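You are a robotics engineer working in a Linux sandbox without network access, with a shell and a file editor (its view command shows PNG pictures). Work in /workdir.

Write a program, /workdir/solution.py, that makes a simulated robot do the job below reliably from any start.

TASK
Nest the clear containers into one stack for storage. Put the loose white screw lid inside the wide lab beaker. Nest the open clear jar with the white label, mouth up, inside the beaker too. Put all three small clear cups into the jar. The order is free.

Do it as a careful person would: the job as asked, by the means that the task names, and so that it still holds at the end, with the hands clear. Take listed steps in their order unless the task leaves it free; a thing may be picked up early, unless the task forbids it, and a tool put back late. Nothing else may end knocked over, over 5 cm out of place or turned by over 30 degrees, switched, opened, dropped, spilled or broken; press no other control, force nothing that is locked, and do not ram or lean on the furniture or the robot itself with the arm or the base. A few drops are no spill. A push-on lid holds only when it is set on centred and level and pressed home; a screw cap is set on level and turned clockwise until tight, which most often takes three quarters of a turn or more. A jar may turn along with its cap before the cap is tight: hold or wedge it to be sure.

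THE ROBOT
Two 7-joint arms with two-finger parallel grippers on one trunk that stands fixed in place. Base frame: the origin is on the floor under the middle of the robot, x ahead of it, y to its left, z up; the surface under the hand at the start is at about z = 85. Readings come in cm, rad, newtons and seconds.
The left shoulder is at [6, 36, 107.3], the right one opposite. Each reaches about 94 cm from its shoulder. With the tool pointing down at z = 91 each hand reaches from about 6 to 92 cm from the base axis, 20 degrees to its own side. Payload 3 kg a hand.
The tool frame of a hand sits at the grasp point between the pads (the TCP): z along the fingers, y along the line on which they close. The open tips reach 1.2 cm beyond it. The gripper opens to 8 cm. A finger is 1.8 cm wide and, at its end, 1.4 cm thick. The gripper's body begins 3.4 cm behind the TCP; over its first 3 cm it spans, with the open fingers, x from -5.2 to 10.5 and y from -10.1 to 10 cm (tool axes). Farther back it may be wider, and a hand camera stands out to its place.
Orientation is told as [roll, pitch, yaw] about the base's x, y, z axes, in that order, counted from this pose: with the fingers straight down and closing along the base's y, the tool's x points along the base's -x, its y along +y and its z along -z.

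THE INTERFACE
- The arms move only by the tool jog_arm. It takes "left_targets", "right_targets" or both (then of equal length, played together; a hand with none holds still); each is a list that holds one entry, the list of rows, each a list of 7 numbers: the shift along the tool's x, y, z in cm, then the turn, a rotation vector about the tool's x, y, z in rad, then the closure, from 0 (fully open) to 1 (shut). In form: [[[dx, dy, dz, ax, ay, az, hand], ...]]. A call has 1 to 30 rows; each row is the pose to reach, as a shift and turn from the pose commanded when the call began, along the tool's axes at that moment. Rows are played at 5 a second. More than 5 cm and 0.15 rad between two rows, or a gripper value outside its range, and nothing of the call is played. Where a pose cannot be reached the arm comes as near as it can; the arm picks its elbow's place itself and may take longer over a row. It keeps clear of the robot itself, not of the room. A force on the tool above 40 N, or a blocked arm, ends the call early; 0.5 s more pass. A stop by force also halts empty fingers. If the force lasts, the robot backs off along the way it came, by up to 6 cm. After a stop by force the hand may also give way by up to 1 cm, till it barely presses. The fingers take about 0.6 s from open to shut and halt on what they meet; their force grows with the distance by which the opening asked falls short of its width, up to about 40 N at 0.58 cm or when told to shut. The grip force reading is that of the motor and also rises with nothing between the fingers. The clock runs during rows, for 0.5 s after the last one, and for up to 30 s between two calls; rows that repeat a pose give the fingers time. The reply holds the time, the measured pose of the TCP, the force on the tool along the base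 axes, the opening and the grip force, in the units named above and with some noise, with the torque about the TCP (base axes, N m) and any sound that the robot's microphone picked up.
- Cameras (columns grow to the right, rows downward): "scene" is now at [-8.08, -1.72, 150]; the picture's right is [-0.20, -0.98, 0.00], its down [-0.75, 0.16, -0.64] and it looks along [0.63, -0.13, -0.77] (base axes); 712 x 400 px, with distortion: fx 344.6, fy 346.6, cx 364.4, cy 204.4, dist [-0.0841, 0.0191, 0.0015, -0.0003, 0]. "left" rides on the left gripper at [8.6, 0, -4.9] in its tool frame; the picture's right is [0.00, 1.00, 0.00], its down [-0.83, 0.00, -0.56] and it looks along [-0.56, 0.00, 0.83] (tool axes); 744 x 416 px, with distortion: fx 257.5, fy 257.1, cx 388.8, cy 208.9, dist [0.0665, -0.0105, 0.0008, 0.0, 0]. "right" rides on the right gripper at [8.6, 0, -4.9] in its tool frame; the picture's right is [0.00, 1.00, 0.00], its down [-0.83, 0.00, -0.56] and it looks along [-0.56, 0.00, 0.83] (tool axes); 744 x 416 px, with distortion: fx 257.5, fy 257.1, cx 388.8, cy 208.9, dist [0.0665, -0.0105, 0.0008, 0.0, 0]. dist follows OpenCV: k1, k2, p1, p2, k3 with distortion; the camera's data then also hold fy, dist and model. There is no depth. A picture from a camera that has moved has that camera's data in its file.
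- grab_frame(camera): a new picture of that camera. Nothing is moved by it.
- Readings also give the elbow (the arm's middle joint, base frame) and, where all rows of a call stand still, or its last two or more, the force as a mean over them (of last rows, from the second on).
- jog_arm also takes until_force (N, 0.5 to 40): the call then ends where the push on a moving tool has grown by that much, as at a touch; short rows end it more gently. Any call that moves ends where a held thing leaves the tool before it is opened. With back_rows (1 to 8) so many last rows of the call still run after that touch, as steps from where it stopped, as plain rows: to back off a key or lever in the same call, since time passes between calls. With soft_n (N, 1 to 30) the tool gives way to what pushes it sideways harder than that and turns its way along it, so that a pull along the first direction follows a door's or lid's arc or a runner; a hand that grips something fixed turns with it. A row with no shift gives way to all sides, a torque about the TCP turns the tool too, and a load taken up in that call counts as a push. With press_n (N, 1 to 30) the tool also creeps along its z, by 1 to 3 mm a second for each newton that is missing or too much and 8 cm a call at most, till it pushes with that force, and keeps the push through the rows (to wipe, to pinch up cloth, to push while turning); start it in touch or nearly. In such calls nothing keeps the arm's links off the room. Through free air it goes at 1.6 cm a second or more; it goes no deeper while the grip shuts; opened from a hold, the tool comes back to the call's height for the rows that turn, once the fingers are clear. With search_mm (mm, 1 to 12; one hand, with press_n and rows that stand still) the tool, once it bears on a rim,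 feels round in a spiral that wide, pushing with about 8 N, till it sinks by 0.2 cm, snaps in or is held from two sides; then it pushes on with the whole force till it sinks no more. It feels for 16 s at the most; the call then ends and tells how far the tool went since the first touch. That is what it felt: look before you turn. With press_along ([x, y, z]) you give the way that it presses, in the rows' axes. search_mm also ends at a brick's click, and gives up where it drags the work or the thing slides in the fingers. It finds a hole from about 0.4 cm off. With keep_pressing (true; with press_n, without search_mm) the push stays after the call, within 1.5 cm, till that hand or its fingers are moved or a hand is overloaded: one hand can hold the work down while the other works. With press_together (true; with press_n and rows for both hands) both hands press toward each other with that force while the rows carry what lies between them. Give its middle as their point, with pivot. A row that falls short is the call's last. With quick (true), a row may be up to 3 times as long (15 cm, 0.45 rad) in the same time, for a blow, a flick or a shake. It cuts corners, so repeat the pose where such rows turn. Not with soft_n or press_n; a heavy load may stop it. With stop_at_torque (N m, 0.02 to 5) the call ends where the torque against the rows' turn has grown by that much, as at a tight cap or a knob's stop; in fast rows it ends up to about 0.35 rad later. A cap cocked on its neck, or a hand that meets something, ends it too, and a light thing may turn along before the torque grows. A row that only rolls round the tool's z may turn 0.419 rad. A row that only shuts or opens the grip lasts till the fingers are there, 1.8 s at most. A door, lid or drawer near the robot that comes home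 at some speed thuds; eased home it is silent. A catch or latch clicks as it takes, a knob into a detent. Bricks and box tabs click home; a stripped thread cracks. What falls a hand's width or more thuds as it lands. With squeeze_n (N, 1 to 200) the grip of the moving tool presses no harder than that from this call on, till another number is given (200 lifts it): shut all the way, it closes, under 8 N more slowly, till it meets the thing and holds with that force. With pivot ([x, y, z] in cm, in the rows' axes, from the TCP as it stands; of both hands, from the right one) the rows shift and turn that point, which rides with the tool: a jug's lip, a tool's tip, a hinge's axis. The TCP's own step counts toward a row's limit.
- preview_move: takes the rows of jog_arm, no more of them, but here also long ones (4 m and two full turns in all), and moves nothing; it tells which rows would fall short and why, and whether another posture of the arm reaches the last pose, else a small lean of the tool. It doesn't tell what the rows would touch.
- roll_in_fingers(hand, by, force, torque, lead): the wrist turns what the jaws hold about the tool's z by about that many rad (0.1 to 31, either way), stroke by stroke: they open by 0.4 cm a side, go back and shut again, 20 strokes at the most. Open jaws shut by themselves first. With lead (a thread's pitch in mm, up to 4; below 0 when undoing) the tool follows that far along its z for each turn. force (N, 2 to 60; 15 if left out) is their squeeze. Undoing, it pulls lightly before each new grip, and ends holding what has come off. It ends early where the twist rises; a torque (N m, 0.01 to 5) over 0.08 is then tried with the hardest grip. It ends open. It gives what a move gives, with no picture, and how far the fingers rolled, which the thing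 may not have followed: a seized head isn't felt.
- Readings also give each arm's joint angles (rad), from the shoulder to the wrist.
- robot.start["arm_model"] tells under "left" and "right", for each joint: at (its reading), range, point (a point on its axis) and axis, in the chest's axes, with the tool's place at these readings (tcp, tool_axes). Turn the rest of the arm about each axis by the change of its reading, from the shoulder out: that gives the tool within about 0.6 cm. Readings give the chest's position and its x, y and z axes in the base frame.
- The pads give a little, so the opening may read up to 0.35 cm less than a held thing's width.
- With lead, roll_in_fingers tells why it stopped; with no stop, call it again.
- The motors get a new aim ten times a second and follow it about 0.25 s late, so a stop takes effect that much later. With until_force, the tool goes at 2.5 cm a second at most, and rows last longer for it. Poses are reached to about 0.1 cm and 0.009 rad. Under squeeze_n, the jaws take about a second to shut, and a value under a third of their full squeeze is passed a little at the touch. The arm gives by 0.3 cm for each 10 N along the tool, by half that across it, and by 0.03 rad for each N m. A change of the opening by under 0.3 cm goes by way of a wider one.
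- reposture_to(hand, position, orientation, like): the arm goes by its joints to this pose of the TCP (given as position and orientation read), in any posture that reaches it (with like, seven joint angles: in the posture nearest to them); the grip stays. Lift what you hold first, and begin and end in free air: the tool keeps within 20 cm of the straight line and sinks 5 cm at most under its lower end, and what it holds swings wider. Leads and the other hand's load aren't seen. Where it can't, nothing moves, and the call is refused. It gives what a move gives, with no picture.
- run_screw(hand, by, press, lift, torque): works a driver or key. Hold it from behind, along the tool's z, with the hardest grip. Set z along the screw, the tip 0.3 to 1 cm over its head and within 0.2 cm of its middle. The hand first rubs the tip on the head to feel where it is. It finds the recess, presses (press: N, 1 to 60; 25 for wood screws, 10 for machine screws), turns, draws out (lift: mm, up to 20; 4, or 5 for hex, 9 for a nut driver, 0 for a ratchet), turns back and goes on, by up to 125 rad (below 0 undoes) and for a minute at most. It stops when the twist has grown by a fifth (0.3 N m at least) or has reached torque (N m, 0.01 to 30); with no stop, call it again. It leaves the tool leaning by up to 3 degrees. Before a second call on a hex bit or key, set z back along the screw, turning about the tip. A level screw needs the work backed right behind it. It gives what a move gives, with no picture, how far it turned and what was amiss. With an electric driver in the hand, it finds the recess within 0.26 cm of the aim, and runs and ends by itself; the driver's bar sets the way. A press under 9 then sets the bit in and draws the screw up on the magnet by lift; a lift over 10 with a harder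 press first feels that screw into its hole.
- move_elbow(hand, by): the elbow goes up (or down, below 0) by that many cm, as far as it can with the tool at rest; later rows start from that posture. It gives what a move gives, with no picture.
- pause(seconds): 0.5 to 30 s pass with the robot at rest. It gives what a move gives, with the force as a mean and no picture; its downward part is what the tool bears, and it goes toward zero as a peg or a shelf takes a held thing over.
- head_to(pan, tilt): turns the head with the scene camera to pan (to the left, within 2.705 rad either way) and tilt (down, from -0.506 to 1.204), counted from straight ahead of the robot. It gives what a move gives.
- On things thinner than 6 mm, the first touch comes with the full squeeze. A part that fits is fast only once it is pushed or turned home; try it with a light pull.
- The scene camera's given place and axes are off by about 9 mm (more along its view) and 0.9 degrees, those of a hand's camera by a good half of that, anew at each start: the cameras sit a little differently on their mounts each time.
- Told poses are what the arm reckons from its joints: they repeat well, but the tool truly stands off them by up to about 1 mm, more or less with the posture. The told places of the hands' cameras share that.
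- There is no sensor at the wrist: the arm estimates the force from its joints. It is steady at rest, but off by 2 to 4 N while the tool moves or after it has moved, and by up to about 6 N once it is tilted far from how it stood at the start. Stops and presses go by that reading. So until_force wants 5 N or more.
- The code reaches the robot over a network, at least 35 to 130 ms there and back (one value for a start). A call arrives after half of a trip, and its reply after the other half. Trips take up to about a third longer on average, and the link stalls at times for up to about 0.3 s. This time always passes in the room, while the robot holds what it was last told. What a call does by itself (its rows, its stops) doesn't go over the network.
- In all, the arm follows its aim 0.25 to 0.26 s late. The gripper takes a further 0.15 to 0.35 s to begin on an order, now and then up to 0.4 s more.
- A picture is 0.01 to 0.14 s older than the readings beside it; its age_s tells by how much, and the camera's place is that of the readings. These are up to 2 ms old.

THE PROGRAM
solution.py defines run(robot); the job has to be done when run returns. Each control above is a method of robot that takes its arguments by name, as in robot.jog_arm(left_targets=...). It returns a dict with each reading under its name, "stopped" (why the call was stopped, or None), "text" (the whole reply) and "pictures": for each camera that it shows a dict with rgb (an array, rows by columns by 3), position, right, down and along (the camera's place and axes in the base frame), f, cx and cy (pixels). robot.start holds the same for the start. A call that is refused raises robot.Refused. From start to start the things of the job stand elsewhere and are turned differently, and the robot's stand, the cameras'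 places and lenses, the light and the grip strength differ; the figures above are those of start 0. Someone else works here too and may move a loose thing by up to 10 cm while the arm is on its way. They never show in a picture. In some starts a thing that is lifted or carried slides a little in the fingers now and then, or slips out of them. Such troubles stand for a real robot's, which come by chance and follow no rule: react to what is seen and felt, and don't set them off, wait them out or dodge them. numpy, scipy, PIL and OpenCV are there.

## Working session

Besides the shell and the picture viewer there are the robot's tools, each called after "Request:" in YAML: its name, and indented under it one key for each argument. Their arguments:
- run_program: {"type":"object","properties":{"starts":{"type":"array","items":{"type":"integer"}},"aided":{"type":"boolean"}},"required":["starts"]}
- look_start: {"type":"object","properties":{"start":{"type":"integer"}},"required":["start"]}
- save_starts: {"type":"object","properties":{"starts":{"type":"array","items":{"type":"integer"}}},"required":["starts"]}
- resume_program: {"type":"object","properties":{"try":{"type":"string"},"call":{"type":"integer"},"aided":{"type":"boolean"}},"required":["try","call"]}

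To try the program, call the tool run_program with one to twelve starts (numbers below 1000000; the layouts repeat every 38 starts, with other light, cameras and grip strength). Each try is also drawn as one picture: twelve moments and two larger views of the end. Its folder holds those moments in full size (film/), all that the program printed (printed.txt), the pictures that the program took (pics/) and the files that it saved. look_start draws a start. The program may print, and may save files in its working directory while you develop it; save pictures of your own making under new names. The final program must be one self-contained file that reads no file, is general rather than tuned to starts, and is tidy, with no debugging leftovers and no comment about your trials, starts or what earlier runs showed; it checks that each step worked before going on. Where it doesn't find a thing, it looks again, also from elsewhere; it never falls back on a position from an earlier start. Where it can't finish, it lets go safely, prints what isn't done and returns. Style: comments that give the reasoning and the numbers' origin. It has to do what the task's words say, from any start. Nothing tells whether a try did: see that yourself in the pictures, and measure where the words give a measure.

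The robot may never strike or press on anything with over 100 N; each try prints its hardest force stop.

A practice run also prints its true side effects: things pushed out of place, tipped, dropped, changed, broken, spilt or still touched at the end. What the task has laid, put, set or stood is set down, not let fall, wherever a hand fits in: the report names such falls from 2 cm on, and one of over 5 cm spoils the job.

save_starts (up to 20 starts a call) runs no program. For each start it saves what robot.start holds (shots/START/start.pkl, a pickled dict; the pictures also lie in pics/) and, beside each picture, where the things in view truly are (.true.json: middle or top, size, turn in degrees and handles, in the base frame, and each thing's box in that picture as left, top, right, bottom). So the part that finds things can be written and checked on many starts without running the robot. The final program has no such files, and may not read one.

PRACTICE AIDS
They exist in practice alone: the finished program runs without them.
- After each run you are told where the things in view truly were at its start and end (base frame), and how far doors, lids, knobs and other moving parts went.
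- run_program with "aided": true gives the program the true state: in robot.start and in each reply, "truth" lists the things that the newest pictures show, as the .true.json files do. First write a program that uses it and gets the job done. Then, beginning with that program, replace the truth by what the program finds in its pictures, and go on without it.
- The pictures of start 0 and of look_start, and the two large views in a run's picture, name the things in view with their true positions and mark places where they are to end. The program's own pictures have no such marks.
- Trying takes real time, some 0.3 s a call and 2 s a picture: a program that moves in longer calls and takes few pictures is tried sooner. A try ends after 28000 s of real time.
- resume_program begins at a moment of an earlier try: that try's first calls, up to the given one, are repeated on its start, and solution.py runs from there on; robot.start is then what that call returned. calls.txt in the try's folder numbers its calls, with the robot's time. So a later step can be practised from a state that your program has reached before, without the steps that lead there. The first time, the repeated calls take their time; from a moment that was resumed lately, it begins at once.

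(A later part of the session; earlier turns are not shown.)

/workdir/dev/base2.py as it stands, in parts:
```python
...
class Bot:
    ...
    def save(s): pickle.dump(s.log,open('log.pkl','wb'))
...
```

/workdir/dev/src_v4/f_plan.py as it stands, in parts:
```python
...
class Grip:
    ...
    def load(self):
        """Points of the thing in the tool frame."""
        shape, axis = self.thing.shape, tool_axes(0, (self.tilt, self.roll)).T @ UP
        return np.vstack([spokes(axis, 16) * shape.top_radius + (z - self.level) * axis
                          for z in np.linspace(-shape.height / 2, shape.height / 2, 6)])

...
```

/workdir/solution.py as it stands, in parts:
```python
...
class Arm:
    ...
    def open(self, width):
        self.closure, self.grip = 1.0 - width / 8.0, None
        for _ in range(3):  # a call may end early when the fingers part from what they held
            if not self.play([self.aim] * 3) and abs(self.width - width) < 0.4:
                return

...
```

Request:
run_program:
  starts: [28,29,30,31,32,33,34,35,36,37]

```text
start 28: the program ran to its end; ended at 928 s after 596 calls; force stops 0; side effects: none; picture: runs/079_start28/film.png
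truly, at the start (base frame, cm): lid middle [66.0, 2.0, 85.7], turned -90.0 degrees; lab beaker middle [64.4, 15.3, 89.7], turned -4.0 degrees; nozzle tip jar middle [73.2, 20.7, 89.4], turned 106.0 degrees; purge cup middle [75.6, -0.9, 87.0], turned 44.0 degrees; purge cup middle [74.0, -29.1, 87.0], turned 114.0 degrees; purge cup middle [69.4, -13.0, 87.0], turned 105.0 degrees; nozzle tip middle [79.0, 26.0, 86.5], turned -90.0 degrees; nozzle tip middle [79.0, 22.5, 86.5], turned -90.0 degrees; nozzle tip middle [79.0, 29.5, 86.5], turned -90.0 degrees; nozzle tip middle [79.0, 33.0, 86.5], turned -90.0 degrees; lab balance tare button middle [89.5, 36.0, 91.1], slid to -0.0 (shut 0.0, open 0.2)
truly, at the end (base frame, cm): lid middle [64.7, 15.6, 86.1], turned -53.0 degrees; lab beaker middle [64.4, 15.3, 89.7], turned -4.0 degrees; nozzle tip jar middle [64.6, 15.3, 91.3], turned 106.0 degrees; purge cup middle [64.6, 15.3, 94.7], turned -89.0 degrees; purge cup middle [64.6, 15.3, 89.3], turned 123.0 degrees; purge cup middle [64.6, 15.3, 92.0], turned -18.0 degrees
truly, parts that move: lab balance tare button slides from 0 (shut) to 2 (open) mm: -0 at the start, -0 to -0 on the way, -0 at the end; lab balance side door slides from 0 (shut) to 108 (open) mm: 0 at the start, 0 to 0 on the way, 0 at the end; white print button slides from 0 (shut) to 4 (open) mm: -0 at the start, -0 to -0 on the way, -0 at the end; printer power switch turns from 0 (shut) to 90 (open) degrees: 90 at the start, 90 to 90 on the way, 90 at the end; degreaser spray bottle trigger turns from 0 (shut) to 20 (open) degrees: -0 at the start, -0 to -0 on the way, -0 at the end
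Looking again: the left hand stopped: stopped in row 4 (left hand): the held thing left the tool; the commanded pose is now the measured one
Done.

start 29: the program ran to its end; ended at 802 s after 519 calls; force stops 0; side effects: none; picture: runs/079_start29/film.png
truly, at the start (base frame, cm): lid middle [66.0, -3.0, 85.7], turned -90.0 degrees; lab beaker middle [69.1, 7.2, 89.7], turned 144.0 degrees; nozzle tip jar middle [73.4, 20.4, 89.4], turned 130.0 degrees; purge cup middle [78.3, 9.5, 87.0], turned 174.0 degrees; purge cup middle [70.8, -25.5, 87.0], turned 43.0 degrees; purge cup middle [74.3, -9.2, 87.0], turned -162.0 degrees; sponge middle [81.0, -21.0, 86.6]; nozzle tip middle [79.0, 28.0, 86.5], turned -90.0 degrees; nozzle tip middle [79.0, 24.5, 86.5], turned -90.0 degrees; nozzle tip middle [79.0, 21.0, 86.5], turned -90.0 degrees
truly, at the end (base frame, cm): lid middle [69.1, 7.3, 86.1], turned -120.0 degrees; lab beaker middle [69.1, 7.2, 89.7], turned 144.0 degrees; nozzle tip jar middle [69.1, 7.2, 91.3], turned 105.0 degrees; purge cup middle [69.1, 7.1, 92.0], turned 134.0 degrees; purge cup middle [69.2, 7.1, 89.3], turned 134.0 degrees; purge cup middle [69.1, 7.2, 94.7], turned 60.0 degrees
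truly, parts that move: lab balance tare button slides from 0 (shut) to 2 (open) mm: -0 at the start, -0 to -0 on the way, -0 at the end; lab balance side door slides from 0 (shut) to 108 (open) mm: 0 at the start, 0 to 0 on the way, 0 at the end; white print button slides from 0 (shut) to 4 (open) mm: -0 at the start, -0 to -0 on the way, -0 at the end; printer power switch turns from 0 (shut) to 90 (open) degrees: 90 at the start, 90 to 90 on the way, 90 at the end; degreaser spray bottle trigger turns from 0 (shut) to 20 (open) degrees: -0 at the start, -0 to -0 on the way, -0 at the end
Done.

start 30: the program ran to its end; ended at 852 s after 555 calls; force stops 0; side effects: none; picture: runs/079_start30/film.png
truly, at the start (base frame, cm): lid middle [61.0, 2.0, 85.7], turned -90.0 degrees; lab beaker middle [58.8, 24.2, 89.7], turned 53.0 degrees; nozzle tip jar middle [71.7, 15.6, 89.4], turned 53.0 degrees; purge cup middle [75.3, 6.9, 87.0], turned -98.0 degrees; purge cup middle [58.1, 11.9, 87.0], turned -9.0 degrees; purge cup middle [66.7, -18.9, 87.0], turned 5.0 degrees; lid middle [86.0, -2.0, 97.3], turned -90.0 degrees; degreaser spray bottle trigger middle [93.0, -24.9, 103.0], turned to -0.0 degrees (shut 0.0, open 20.0); sponge middle [76.0, -16.0, 86.6]; alcohol bottle middle [86.0, -2.0, 91.4], turned -90.0 degrees
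truly, at the end (base frame, cm): lab beaker middle [58.8, 24.2, 89.7], turned 53.0 degrees; nozzle tip jar middle [58.8, 24.3, 91.3], turned 45.0 degrees; purge cup middle [58.7, 24.4, 89.3], turned -87.0 degrees; purge cup middle [58.8, 24.4, 94.7], turned -92.0 degrees; purge cup middle [58.7, 24.4, 92.0], turned -121.0 degrees; nozzle tip middle [74.0, 33.0, 86.5], turned -90.0 degrees
truly, parts that move: degreaser spray bottle trigger turns from 0 (shut) to 20 (open) degrees: -0 at the start, -0 to -0 on the way, -0 at the end; lab balance tare button slides from 0 (shut) to 2 (open) mm: -0 at the start, -0 to -0 on the way, -0 at the end; lab balance side door slides from 0 (shut) to 108 (open) mm: 0 at the start, 0 to 0 on the way, 0 at the end; white print button slides from 0 (shut) to 4 (open) mm: -0 at the start, -0 to -0 on the way, -0 at the end; printer power switch turns from 0 (shut) to 90 (open) degrees: 90 at the start, 90 to 90 on the way, 90 at the end
Done.

start 31: the program ran to its end; ended at 872 s after 571 calls; force stops 0; side effects: none; picture: runs/079_start31/film.png
truly, at the start (base frame, cm): lid middle [66.0, 2.0, 85.7], turned -90.0 degrees; lab beaker middle [67.7, 22.9, 89.7], turned -101.0 degrees; nozzle tip jar middle [76.4, -1.4, 89.4], turned 70.0 degrees; purge cup middle [78.1, 6.3, 87.0], turned -163.0 degrees; purge cup middle [73.0, -8.4, 87.0], turned -173.0 degrees; purge cup middle [70.3, -20.1, 87.0], turned 43.0 degrees; sponge middle [81.0, -16.0, 86.6]; degreaser spray bottle trigger middle [98.0, -24.9, 103.0], turned to -0.0 degrees (shut 0.0, open 20.0); lid middle [91.0, -2.0, 97.3], turned -90.0 degrees; nozzle tip middle [79.0, 22.5, 86.5], turned -90.0 degrees; nozzle tip middle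 [79.0, 26.0, 86.5], turned -90.0 degrees; degreaser spray bottle middle [97.0, -22.0, 96.2], turned 110.0 degrees; nozzle tip middle [79.0, 29.5, 86.5], turned -90.0 degrees; nozzle tip middle [79.0, 33.0, 86.5], turned -90.0 degrees; alcohol bottle middle [91.0, -2.0, 91.4], turned -90.0 degrees; lab balance tare button middle [89.5, 36.0, 91.1], slid to -0.0 (shut 0.0, open 0.2)
truly, at the end (base frame, cm): lid middle [67.7, 22.7, 86.1], turned -90.0 degrees; lab beaker middle [67.7, 22.9, 89.7], turned -101.0 degrees; nozzle tip jar middle [67.7, 22.7, 91.3], turned 45.0 degrees; purge cup middle [67.7, 22.7, 89.3], turned -149.0 degrees; purge cup middle [67.7, 22.7, 94.7], turned 47.0 degrees; purge cup middle [67.7, 22.7, 92.0], turned -68.0 degrees
truly, parts that move: degreaser spray bottle trigger turns from 0 (shut) to 20 (open) degrees: -0 at the start, -0 to -0 on the way, -0 at the end; lab balance tare button slides from 0 (shut) to 2 (open) mm: -0 at the start, -0 to -0 on the way, -0 at the end; lab balance side door slides from 0 (shut) to 108 (open) mm: 0 at the start, 0 to 0 on the way, 0 at the end; white print button slides from 0 (shut) to 4 (open) mm: -0 at the start, -0 to -0 on the way, -0 at the end; printer power switch turns from 0 (shut) to 90 (open) degrees: 90 at the start, 90 to 90 on the way, 90 at the end
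Done.

start 32: the program ran to its end; ended at 860 s after 582 calls; force stops 0; side effects: none; picture: runs/079_start32/film.png
truly, at the start (base frame, cm): lid middle [66.0, -3.0, 85.7], turned -90.0 degrees; lab beaker middle [63.6, 18.6, 89.7], turned 32.0 degrees; nozzle tip jar middle [82.6, 6.5, 89.4], turned 21.0 degrees; purge cup middle [74.9, 9.0, 87.0], turned -155.0 degrees; purge cup middle [66.1, -32.6, 87.0], turned 59.0 degrees; purge cup middle [65.5, 4.4, 87.0], turned -102.0 degrees
truly, at the end (base frame, cm): lid middle [63.6, 18.8, 86.1], turned -54.0 degrees; lab beaker middle [63.5, 18.6, 89.7], turned 32.0 degrees; nozzle tip jar middle [63.7, 18.8, 91.3], turned 15.0 degrees; purge cup middle [63.8, 18.8, 92.0], turned -121.0 degrees; purge cup middle [63.8, 18.8, 89.3], turned -39.0 degrees; purge cup middle [63.8, 18.8, 94.7], turned 166.0 degrees
truly, parts that move: lab balance tare button slides from 0 (shut) to 2 (open) mm: -0 at the start, -0 to -0 on the way, -0 at the end; lab balance side door slides from 0 (shut) to 108 (open) mm: 0 at the start, 0 to 0 on the way, 0 at the end; white print button slides from 0 (shut) to 4 (open) mm: -0 at the start, -0 to -0 on the way, -0 at the end; printer power switch turns from 0 (shut) to 90 (open) degrees: 90 at the start, 90 to 90 on the way, 90 at the end; degreaser spray bottle trigger turns from 0 (shut) to 20 (open) degrees: -0 at the start, -0 to -0 on the way, -0 at the end
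Done.

start 33: the program ran to its end; ended at 845 s after 572 calls; force stops 0; side effects: none; picture: runs/079_start33/film.png
truly, at the start (base frame, cm): lid middle [66.0, -3.0, 85.7], turned -90.0 degrees; lab beaker middle [71.1, 25.4, 89.7], turned -115.0 degrees; nozzle tip jar middle [82.4, 7.6, 89.4], turned 81.0 degrees; purge cup middle [72.9, -2.7, 87.0], turned -149.0 degrees; purge cup middle [86.5, -32.4, 87.0], turned -44.0 degrees; purge cup middle [79.9, -7.5, 87.0], turned 115.0 degrees; sponge middle [81.0, -21.0, 86.6]
truly, at the end (base frame, cm): lab beaker middle [71.1, 25.4, 89.7], turned -115.0 degrees; nozzle tip jar middle [70.9, 25.2, 91.3], turned 76.0 degrees; purge cup middle [71.0, 25.2, 94.7], turned 19.0 degrees; purge cup middle [71.0, 25.2, 89.3], turned -131.0 degrees; purge cup middle [71.0, 25.2, 92.0], turned 121.0 degrees
truly, parts that move: lab balance tare button slides from 0 (shut) to 2 (open) mm: -0 at the start, -0 to -0 on the way, -0 at the end; lab balance side door slides from 0 (shut) to 108 (open) mm: 0 at the start, 0 to 0 on the way, 0 at the end; white print button slides from 0 (shut) to 4 (open) mm: -0 at the start, -0 to -0 on the way, -0 at the end; printer power switch turns from 0 (shut) to 90 (open) degrees: 90 at the start, 90 to 90 on the way, 90 at the end; degreaser spray bottle trigger turns from 0 (shut) to 20 (open) degrees: -0 at the start, -0 to -0 on the way, -0 at the end
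Done.

start 34: the program ran to its end; ended at 848 s after 551 calls; force stops 0; side effects: none; picture: runs/079_start34/film.png
truly, at the start (base frame, cm): lid middle [71.0, 2.0, 85.7], turned -90.0 degrees; lab beaker middle [84.3, 0.8, 89.7], turned 74.0 degrees; nozzle tip jar middle [74.7, 12.1, 89.4], turned 154.0 degrees; purge cup middle [72.1, 21.6, 87.0], turned 161.0 degrees; purge cup middle [71.8, -18.0, 87.0], turned 10.0 degrees; purge cup middle [80.3, -27.3, 87.0], turned -83.0 degrees; sponge middle [86.0, -16.0, 86.6]
truly, at the end (base frame, cm): lab beaker middle [84.2, 0.8, 89.7], turned 74.0 degrees; nozzle tip jar middle [84.4, 0.9, 91.3], turned 159.0 degrees; purge cup middle [84.5, 0.9, 92.0], turned -173.0 degrees; purge cup middle [84.5, 0.9, 94.6], turned -96.0 degrees; purge cup middle [84.5, 0.9, 89.3], turned -105.0 degrees
truly, parts that move: lab balance tare button slides from 0 (shut) to 2 (open) mm: -0 at the start, -0 to -0 on the way, -0 at the end; lab balance side door slides from 0 (shut) to 108 (open) mm: 0 at the start, 0 to 0 on the way, 0 at the end; white print button slides from 0 (shut) to 4 (open) mm: -0 at the start, -0 to -0 on the way, -0 at the end; printer power switch turns from 0 (shut) to 90 (open) degrees: 90 at the start, 90 to 90 on the way, 90 at the end; degreaser spray bottle trigger turns from 0 (shut) to 20 (open) degrees: -0 at the start, -0 to -0 on the way, -0 at the end
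Done.

start 35: the program ran to its end; ended at 964 s after 617 calls; force stops 0; side effects: none; picture: runs/079_start35/film.png
truly, at the start (base frame, cm): lid middle [66.0, -3.0, 85.7], turned -90.0 degrees; lab beaker middle [63.7, 23.7, 89.7], turned -22.0 degrees; nozzle tip jar middle [78.6, 8.5, 89.4], turned -85.0 degrees; purge cup middle [70.4, 15.0, 87.0], turned -94.0 degrees; purge cup middle [80.5, -33.1, 87.0], turned 1.0 degrees; purge cup middle [77.8, -2.9, 87.0], turned 106.0 degrees; nozzle tip middle [79.0, 24.5, 86.5], turned -90.0 degrees; nozzle tip middle [79.0, 21.0, 86.5], turned -90.0 degrees; nozzle tip middle [79.0, 28.0, 86.5], turned -90.0 degrees; nozzle tip middle [79.0, 17.5, 86.5], turned -90.0 degrees; lab balance tare button middle [89.4, 31.0, 91.1], slid to -0.0 (shut 0.0, open 0.2); lab balance side door middle [101.3, 26.8, 104.2], slid to 0.0 (shut 0.0, open 10.8); white print button middle [99.0, 8.5, 96.6], slid to -0.0 (shut 0.0, open 0.4); pre-inked stamp middle [79.5, 52.0, 88.7], turned -85.0 degrees
truly, at the end (base frame, cm): lab beaker middle [63.7, 23.7, 89.7], turned -22.0 degrees; nozzle tip jar middle [63.9, 23.6, 91.3], turned -75.0 degrees; purge cup middle [63.9, 23.6, 92.0], turned -56.0 degrees; purge cup middle [63.9, 23.6, 89.3], turned 86.0 degrees; purge cup middle [63.9, 23.6, 94.7], turned 21.0 degrees
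truly, parts that move: lab balance tare button slides from 0 (shut) to 2 (open) mm: -0 at the start, -0 to -0 on the way, -0 at the end; lab balance side door slides from 0 (shut) to 108 (open) mm: 0 at the start, 0 to 0 on the way, 0 at the end; white print button slides from 0 (shut) to 4 (open) mm: -0 at the start, -0 to -0 on the way, -0 at the end; printer power switch turns from 0 (shut) to 90 (open) degrees: 90 at the start, 90 to 90 on the way, 90 at the end; degreaser spray bottle trigger turns from 0 (shut) to 20 (open) degrees: -0 at the start, -0 to -0 on the way, -0 at the end
Done.

start 36: the program ran to its end; ended at 818 s after 539 calls; force stops 0; side effects: none; picture: runs/079_start36/film.png
truly, at the start (base frame, cm): lid middle [61.0, -3.0, 85.7], turned -90.0 degrees; lab beaker middle [73.0, 6.2, 89.7], turned -96.0 degrees; nozzle tip jar middle [62.3, 16.6, 89.4], turned 168.0 degrees; purge cup middle [68.0, -4.7, 87.0], turned 169.0 degrees; purge cup middle [61.8, -31.7, 87.0], turned -131.0 degrees; purge cup middle [63.0, -22.2, 87.0], turned -33.0 degrees; lab balance side door middle [96.3, 26.9, 104.2], slid to 0.0 (shut 0.0, open 10.8); lab balance tare button middle [84.4, 31.0, 91.1], slid to -0.0 (shut 0.0, open 0.2); nozzle tip middle [74.0, 24.5, 86.5], turned -90.0 degrees; nozzle tip middle [74.0, 28.0, 86.5], turned -90.0 degrees; nozzle tip middle [74.0, 21.0, 86.5], turned -90.0 degrees; nozzle tip middle [74.0, 17.5, 86.5], turned -90.0 degrees; sponge middle [76.0, -21.0, 86.6]
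truly, at the end (base frame, cm): lid middle [73.0, 6.0, 86.1], turned -90.0 degrees; lab beaker middle [73.0, 6.2, 89.7], turned -96.0 degrees; nozzle tip jar middle [73.0, 6.0, 91.3], turned 165.0 degrees; purge cup middle [73.0, 6.0, 94.7], turned 164.0 degrees; purge cup middle [73.0, 6.0, 89.3], turned -151.0 degrees; purge cup middle [73.0, 6.0, 92.1], turned -128.0 degrees; lot card middle [67.0, 55.0, 85.0], turned -86.0 degrees
truly, parts that move: lab balance side door slides from 0 (shut) to 108 (open) mm: 0 at the start, 0 to 0 on the way, 0 at the end; lab balance tare button slides from 0 (shut) to 2 (open) mm: -0 at the start, -0 to -0 on the way, -0 at the end; degreaser spray bottle trigger turns from 0 (shut) to 20 (open) degrees: -0 at the start, -0 to -0 on the way, -0 at the end; white print button slides from 0 (shut) to 4 (open) mm: -0 at the start, -0 to -0 on the way, -0 at the end; printer power switch turns from 0 (shut) to 90 (open) degrees: 90 at the start, 90 to 90 on the way, 90 at the end
Done.

start 37: the program ran to its end; ended at 914 s after 619 calls; force stops 0; side effects: none; picture: runs/079_start37/film.png
truly, at the start (base frame, cm): lid middle [66.0, 2.0, 85.7], turned -90.0 degrees; lab beaker middle [67.9, 27.0, 89.7], turned -30.0 degrees; nozzle tip jar middle [82.0, 12.1, 89.4], turned 55.0 degrees; purge cup middle [71.2, 13.7, 87.0], turned -174.0 degrees; purge cup middle [80.0, -27.0, 87.0], turned -78.0 degrees; purge cup middle [63.9, -20.6, 87.0], turned 93.0 degrees; nozzle tip middle [79.0, 29.5, 86.5], turned -90.0 degrees; nozzle tip middle [79.0, 26.0, 86.5], turned -90.0 degrees; nozzle tip middle [79.0, 33.0, 86.5], turned -90.0 degrees; nozzle tip middle [79.0, 22.5, 86.5], turned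 -90.0 degrees; lab balance tare button middle [89.5, 36.0, 91.1], slid to -0.0 (shut 0.0, open 0.2); lab balance side door middle [101.3, 31.8, 104.2], slid to 0.0 (shut 0.0, open 10.8); sponge middle [81.0, -16.0, 86.6]
truly, at the end (base frame, cm): lab beaker middle [67.9, 27.0, 89.7], turned -30.0 degrees; nozzle tip jar middle [67.9, 27.0, 91.3], turned -45.0 degrees; purge cup middle [68.0, 27.0, 92.0], turned 51.0 degrees; purge cup middle [68.0, 27.0, 89.3], turned -137.0 degrees; purge cup middle [68.0, 27.0, 94.7], turned 21.0 degrees
truly, parts that move: lab balance tare button slides from 0 (shut) to 2 (open) mm: -0 at the start, -0 to -0 on the way, -0 at the end; lab balance side door slides from 0 (shut) to 108 (open) mm: 0 at the start, 0 to 0 on the way, 0 at the end; white print button slides from 0 (shut) to 4 (open) mm: -0 at the start, -0 to -0 on the way, -0 at the end; printer power switch turns from 0 (shut) to 90 (open) degrees: 90 at the start, 90 to 90 on the way, 90 at the end; degreaser spray bottle trigger turns from 0 (shut) to 20 (open) degrees: -0 at the start, -0 to -0 on the way, -0 at the end
Looking again: the fingers missed the jar
Done.
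```

```bash
cd /workdir && ls runs/079_start28/film | head -20; python3 - <<'EOF'
from PIL import Image, ImageDraw
im=Image.open('runs/079_start28/film.png'); print(im.size)
EOF
grep -n -i -E "left the tool|thud" runs/079_start*/calls.txt | cut -c1-260; echo; head -3 runs/079_start28/calls.txt | cut -c1-250; cmp solution.py runs/079_start28/solution.py && echo same
```

```text
00_0s.png
01_26s.png
02_57s.png
03_126s.png
04_187s.png
05_236s.png
06_292s.png
07_362s.png
08_450s.png
09_620s.png
10_770s.png
11_928s.png
(1280, 1000)

1 1.6 s jog_arm
2 3.2 s jog_arm
3 4.3 s jog_arm
same
```

View /workdir/runs/079_start28/film.png

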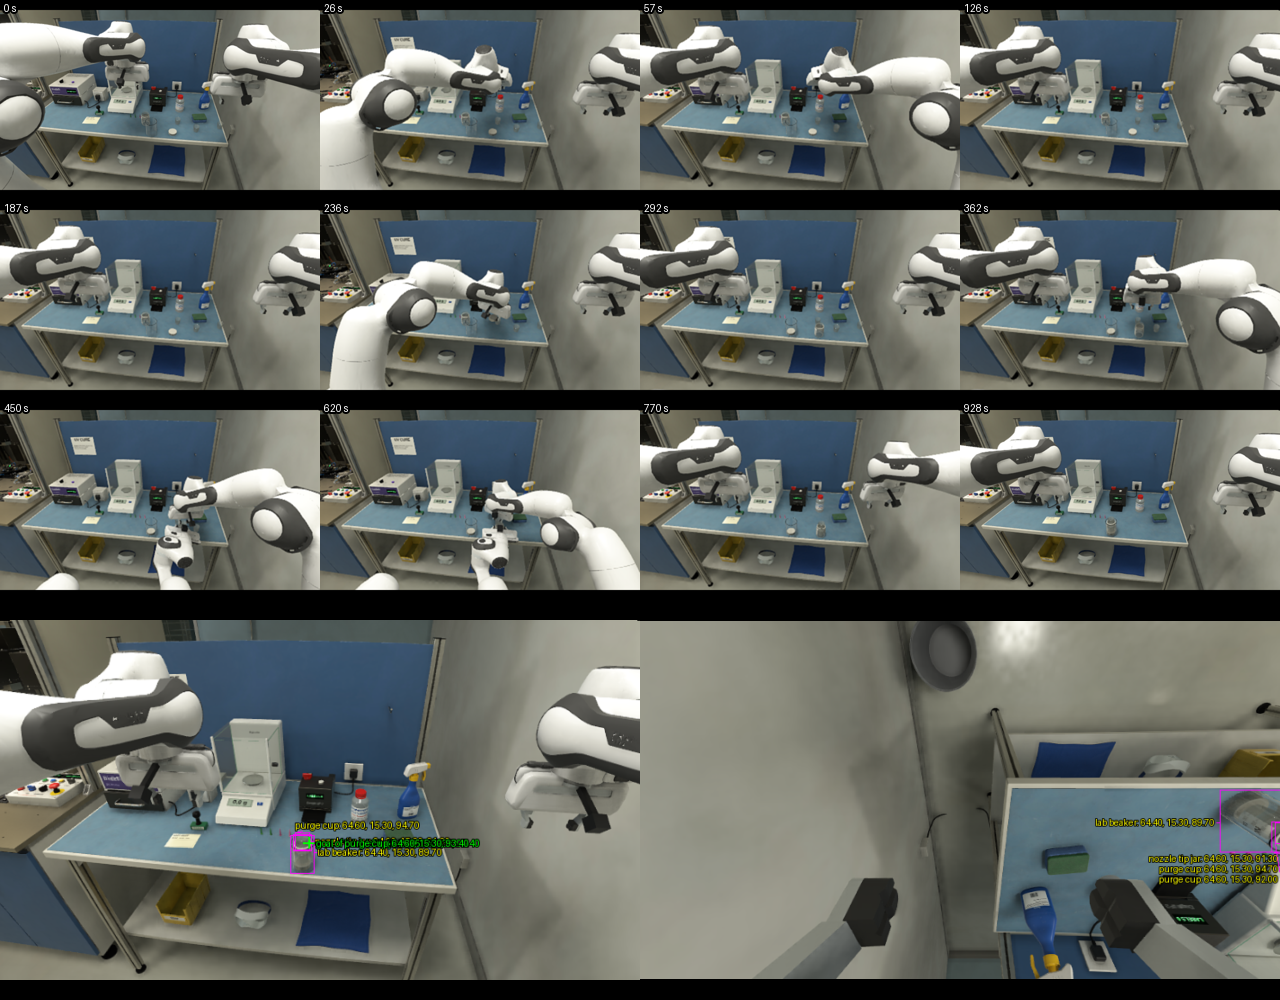

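```bash
cd /workdir && ls runs/079_start28/pics | head -5; ls runs/079_start28/pics | wc -l; f=$(ls runs/079_start28/pics/*.json | tail -1); cat $f | head -c 600; echo; for s in 28 37; do echo == $s; awk '{printf "%s:%s:%s ", $1,$2,$4}' runs/079_start$s/calls.txt | tr ' ' '\n' | grep grab | tr '\n' ' ' | sed 's/:grab_frame//g'; echo; ls runs/079_start$s/pics/*.png | xargs -n1 basename | sed 's/.png//; s/left/l/; s/right/r/' | tr '\n' ' '; echo; done
```

```text
000_left.json
000_left.png
000_right.json
000_right.png
000_scene.json
168
{"position": [65.2, -6.51, 124.51], "right": [0.0014, -1.0, -0.0002], "down": [-0.9974, -0.0014, 0.0713], "along": [-0.0713, 0.0001, -0.9974], "f": 257.5, "cx": 388.8, "cy": 208.9, "fy": 257.1, "dist": [0.0665, -0.0105, 0.0008, 0.0, 0], "model": "radial", "age_s": 0.029}
== 28
6:8.3 9:11.9 12:15.9 15:20.3 18:24.2 21:27.0 24:29.3 30:40.2 33:43.9 36:46.3 39:50.8 42:54.6 45:57.5 48:61.2 56:108.1 59:111.9 62:115.9 73:136.0 77:140.7 81:145.3 92:195.8 95:199.6 98:203.5 101:207.3 116:226.0 128:240.0 134:245.7 147:261.3 172:298.4 207:345.5 210:349.3 213:353.3 217:356.5 220:362.5 235:388.4 247:403.9 251:408.5 258:416.7 294:466.5 298:471.2 317:502.2 321:506.8 328:513.9 364:565.5 368:570.2 381:591.8 385:596.5 392:603.8 426:658.4 430:663.0 454:710.1 473:738.2 476:743.4 479:745.9 482:750.4 485:754.2 488:757.0 491:759.3 497:770.8 500:774.5 503:776.9 506:781.3 509:785.2 512:788.0 515:790.4 526:829.6 538:844.0 552:868.1 555:871.8 558:875.7 561:880.1 564:884.0 567:886.8 570:889.1 576:901.5 579:905.1 582:907.5 585:912.0 588:916.0 591:918.8 594:921.1 
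000_l 000_r 000_scene 007_l 011_l 014_l 018_l 021_l 025_l 028_l 035_r 039_r 042_r 046_r 049_r 053_r 056_r 067_l 071_l 074_l 088_r 092_r 097_r 110_r 114_r 117_r 120_r 137_l 150_l 156_l 170_l 198_r 236_r 239_r 242_r 246_r 250_r 266_r 279_r 283_r 290_r 328_r 332_r 353_r 357_r 364_r 402_r 406_r 420_r 424_r 431_r 467_r 471_r 496_l 516_l 519_l 522_l 525_l 528_l 531_l 534_l 541_r 544_r 547_r 550_r 553_r 556_r 559_r 571_l 583_l 598_l 601_l 604_l 607_l 610_l 613_l 616_l 622_r 625_r 628_r 631_r 635_r 638_r 641_r 
== 37
6:6.8 9:10.4 12:12.8 15:17.2 18:21.0 21:23.8 24:26.1 30:37.0 33:40.6 36:43.0 39:47.6 42:51.4 45:54.2 48:56.5 56:103.5 59:107.3 62:111.1 73:131.0 76:134.8 79:138.6 93:177.6 106:192.2 114:199.3 127:215.9 157:257.2 178:284.5 181:288.4 184:290.9 187:295.2 190:299.2 193:302.0 196:304.2 202:314.9 205:318.5 208:320.9 211:325.3 214:329.1 217:331.9 220:334.2 231:377.1 255:411.2 287:456.6 290:460.4 293:464.2 297:467.3 300:473.3 314:497.0 324:510.7 328:515.2 335:523.3 374:574.1 378:578.8 397:609.2 401:613.8 409:622.9 451:681.4 455:685.9 470:707.2 474:711.7 481:719.3 516:767.5 520:772.0 546:817.6 558:831.6 575:854.6 578:858.2 581:860.5 584:864.9 587:868.7 590:871.5 593:873.7 599:887.1 602:890.6 605:893.0 608:897.4 611:901.2 614:904.2 617:906.5 
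000_l 000_r 000_scene 007_l 010_l 014_l 018_l 021_l 025_l 028_l 035_r 039_r 042_r 046_r 049_r 053_r 056_r 067_l 071_l 074_l 088_r 091_r 095_r 111_l 126_l 134_l 149_l 182_l 205_l 208_l 211_l 215_l 218_l 221_l 224_l 231_r 234_r 237_r 240_r 244_r 247_r 250_r 262_l 288_r 322_r 325_r 328_r 332_r 335_r 350_r 361_r 365_r 372_r 413_r 417_r 437_r 441_r 449_r 493_r 497_r 513_r 517_r 524_r 560_r 565_r 592_l 604_l 621_l 625_l 628_l 631_l 634_l 637_l 640_l 646_r 649_r 652_r 655_r 658_r 662_r 665_r 
```

```bash
cd /workdir && python3 - <<'EOF'
import json,glob,numpy as np
from PIL import Image, ImageDraw
B={28:(64.4,15.3),29:(69.1,7.2),30:(58.8,24.2),31:(67.7,22.9),32:(63.5,18.6),33:(71.1,25.4),34:(84.2,.8),35:(63.7,23.7),36:(73,6.2),37:(67.9,27)}
M=Image.new('RGB',(1300,520))
for k,(s,b) in enumerate(B.items()):
    best=None
    for f in sorted(glob.glob(f'runs/079_start{s}/pics/*.json'))[-14:]:
        c=json.load(open(f)); w=np.array([*b,90.5])-c['position']; z=w@c['along']
        u,v=c['cx']+c['f']*(w@c['right'])/z,c['cy']+c['f']*(w@c['down'])/z
        ang=np.degrees(np.arctan2(np.hypot(*w[:2]),-w[2]))
        if z>0 and 60<u<684 and 60<v<270:
            q=abs(ang-35)+np.linalg.norm(w)*.5
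            if best is None or q<best[0]: best=q,f,u,v,z
    _,f,u,v,z=best; r=257*7.5/z
    im=Image.open(f[:-5]+'.png').crop((int(u-r),int(v-r),int(u+r),int(v+r))).resize((260,260),Image.LANCZOS)
    ImageDraw.Draw(im).text((4,4),str(s),fill='yellow'); M.paste(im,(k%5*260,k//5*260))
M.save('dev/final_stacks.png')
P=['079_start28/pics/496_left','079_start28/pics/522_left','079_start28/pics/571_left','079_start37/pics/182_left','079_start37/pics/211_left','079_start37/pics/262_left']
M=Image.new('RGB',(1500,560))
for k,p in enumerate(P):
    im=Image.open('runs/'+p+'.png').resize((500,280)); ImageDraw.Draw(im).text((4,4),p,fill='yellow'); M.paste(im,(k%3*500,k//3*280))
M.save('dev/final_retries.png')
EOF
```

```text
(no output)
```

View /workdir/dev/final_stacks.png

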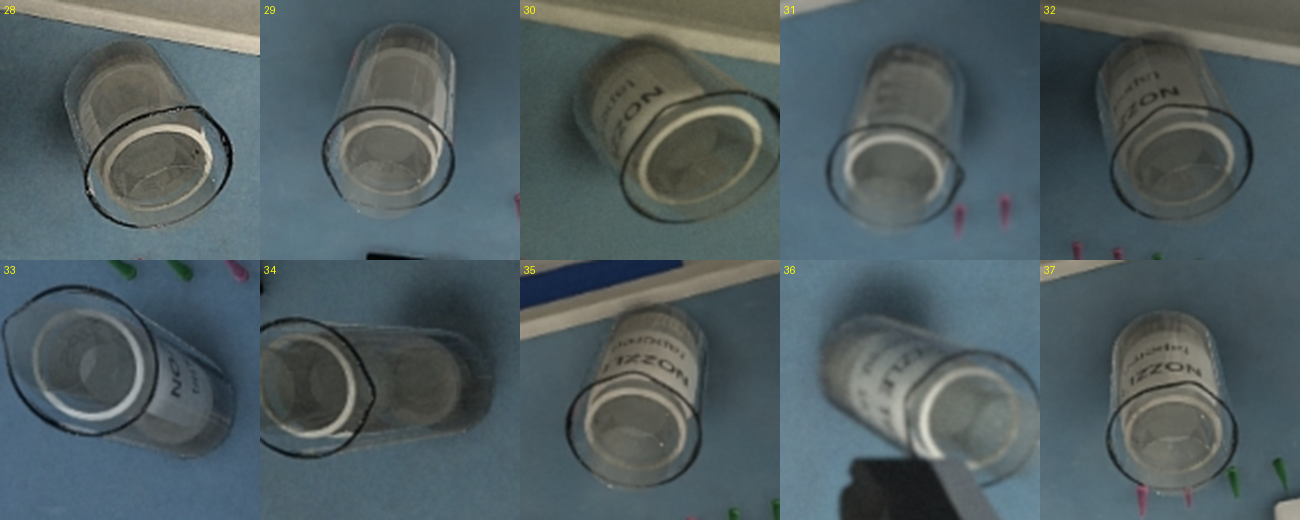

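View /workdir/dev/final_retries.png

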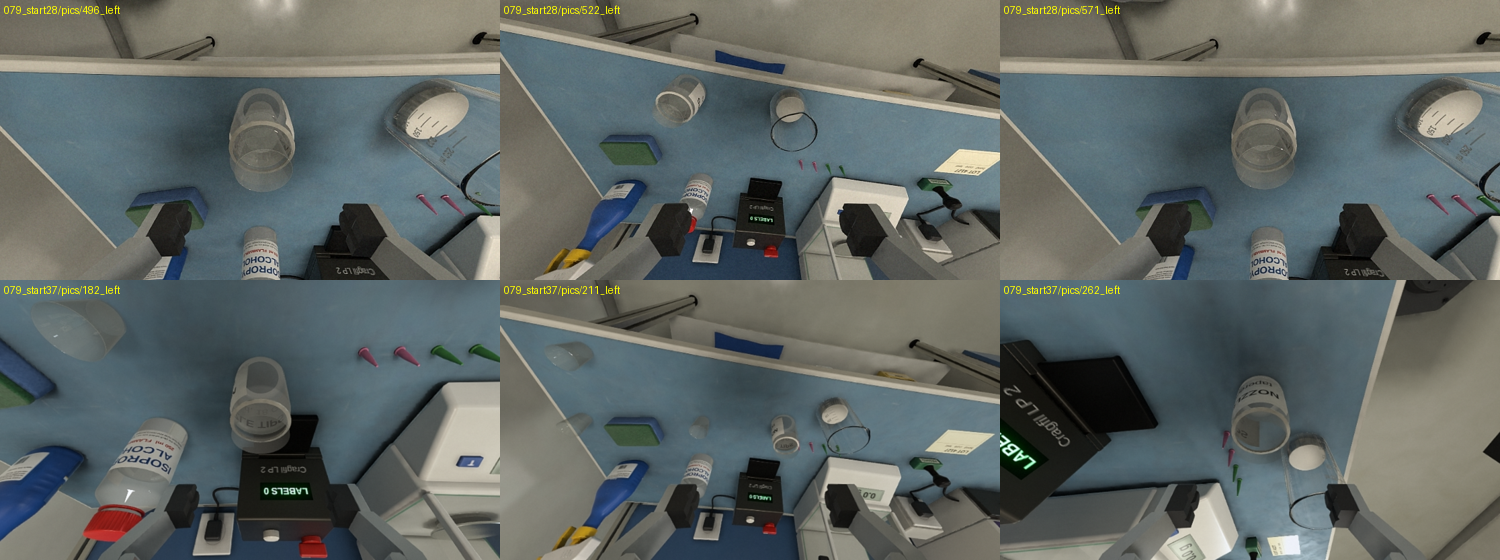

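```bash
cd /workdir && python3 - <<'EOF'
import json,numpy as np
def hit(p,u,v,z):
    c=json.load(open('runs/'+p+'.json')); u*=744/500; v*=416/280
    r=np.array(c['along'])+np.array(c['right'])*(u-c['cx'])/c['f']+np.array(c['down'])*(v-c['cy'])/c['fy']
    P=np.array(c['position']); return (P+r*(z-P[2])/r[2]).round(1)
print('37 before',hit('079_start37/pics/182_left',261,412-280,92.4),'after',hit('079_start37/pics/211_left',786-500,441-280,92.4))
print('28 before',hit('079_start28/pics/496_left',262,139,92.4),'after',hit('079_start28/pics/571_left',263,137,92.4))
EOF
cmp solution.py runs/079_start37/solution.py && echo "solution.py is the version that was tried"; grep -c "HOOKS" solution.py
```

```text
37 before [81.5 12.1 92.4] after [72.6 16.8 92.4]
28 before [63.6 -1.7 92.4] after [63.5 -2.8 92.4]
solution.py is the version that was tried
0
```

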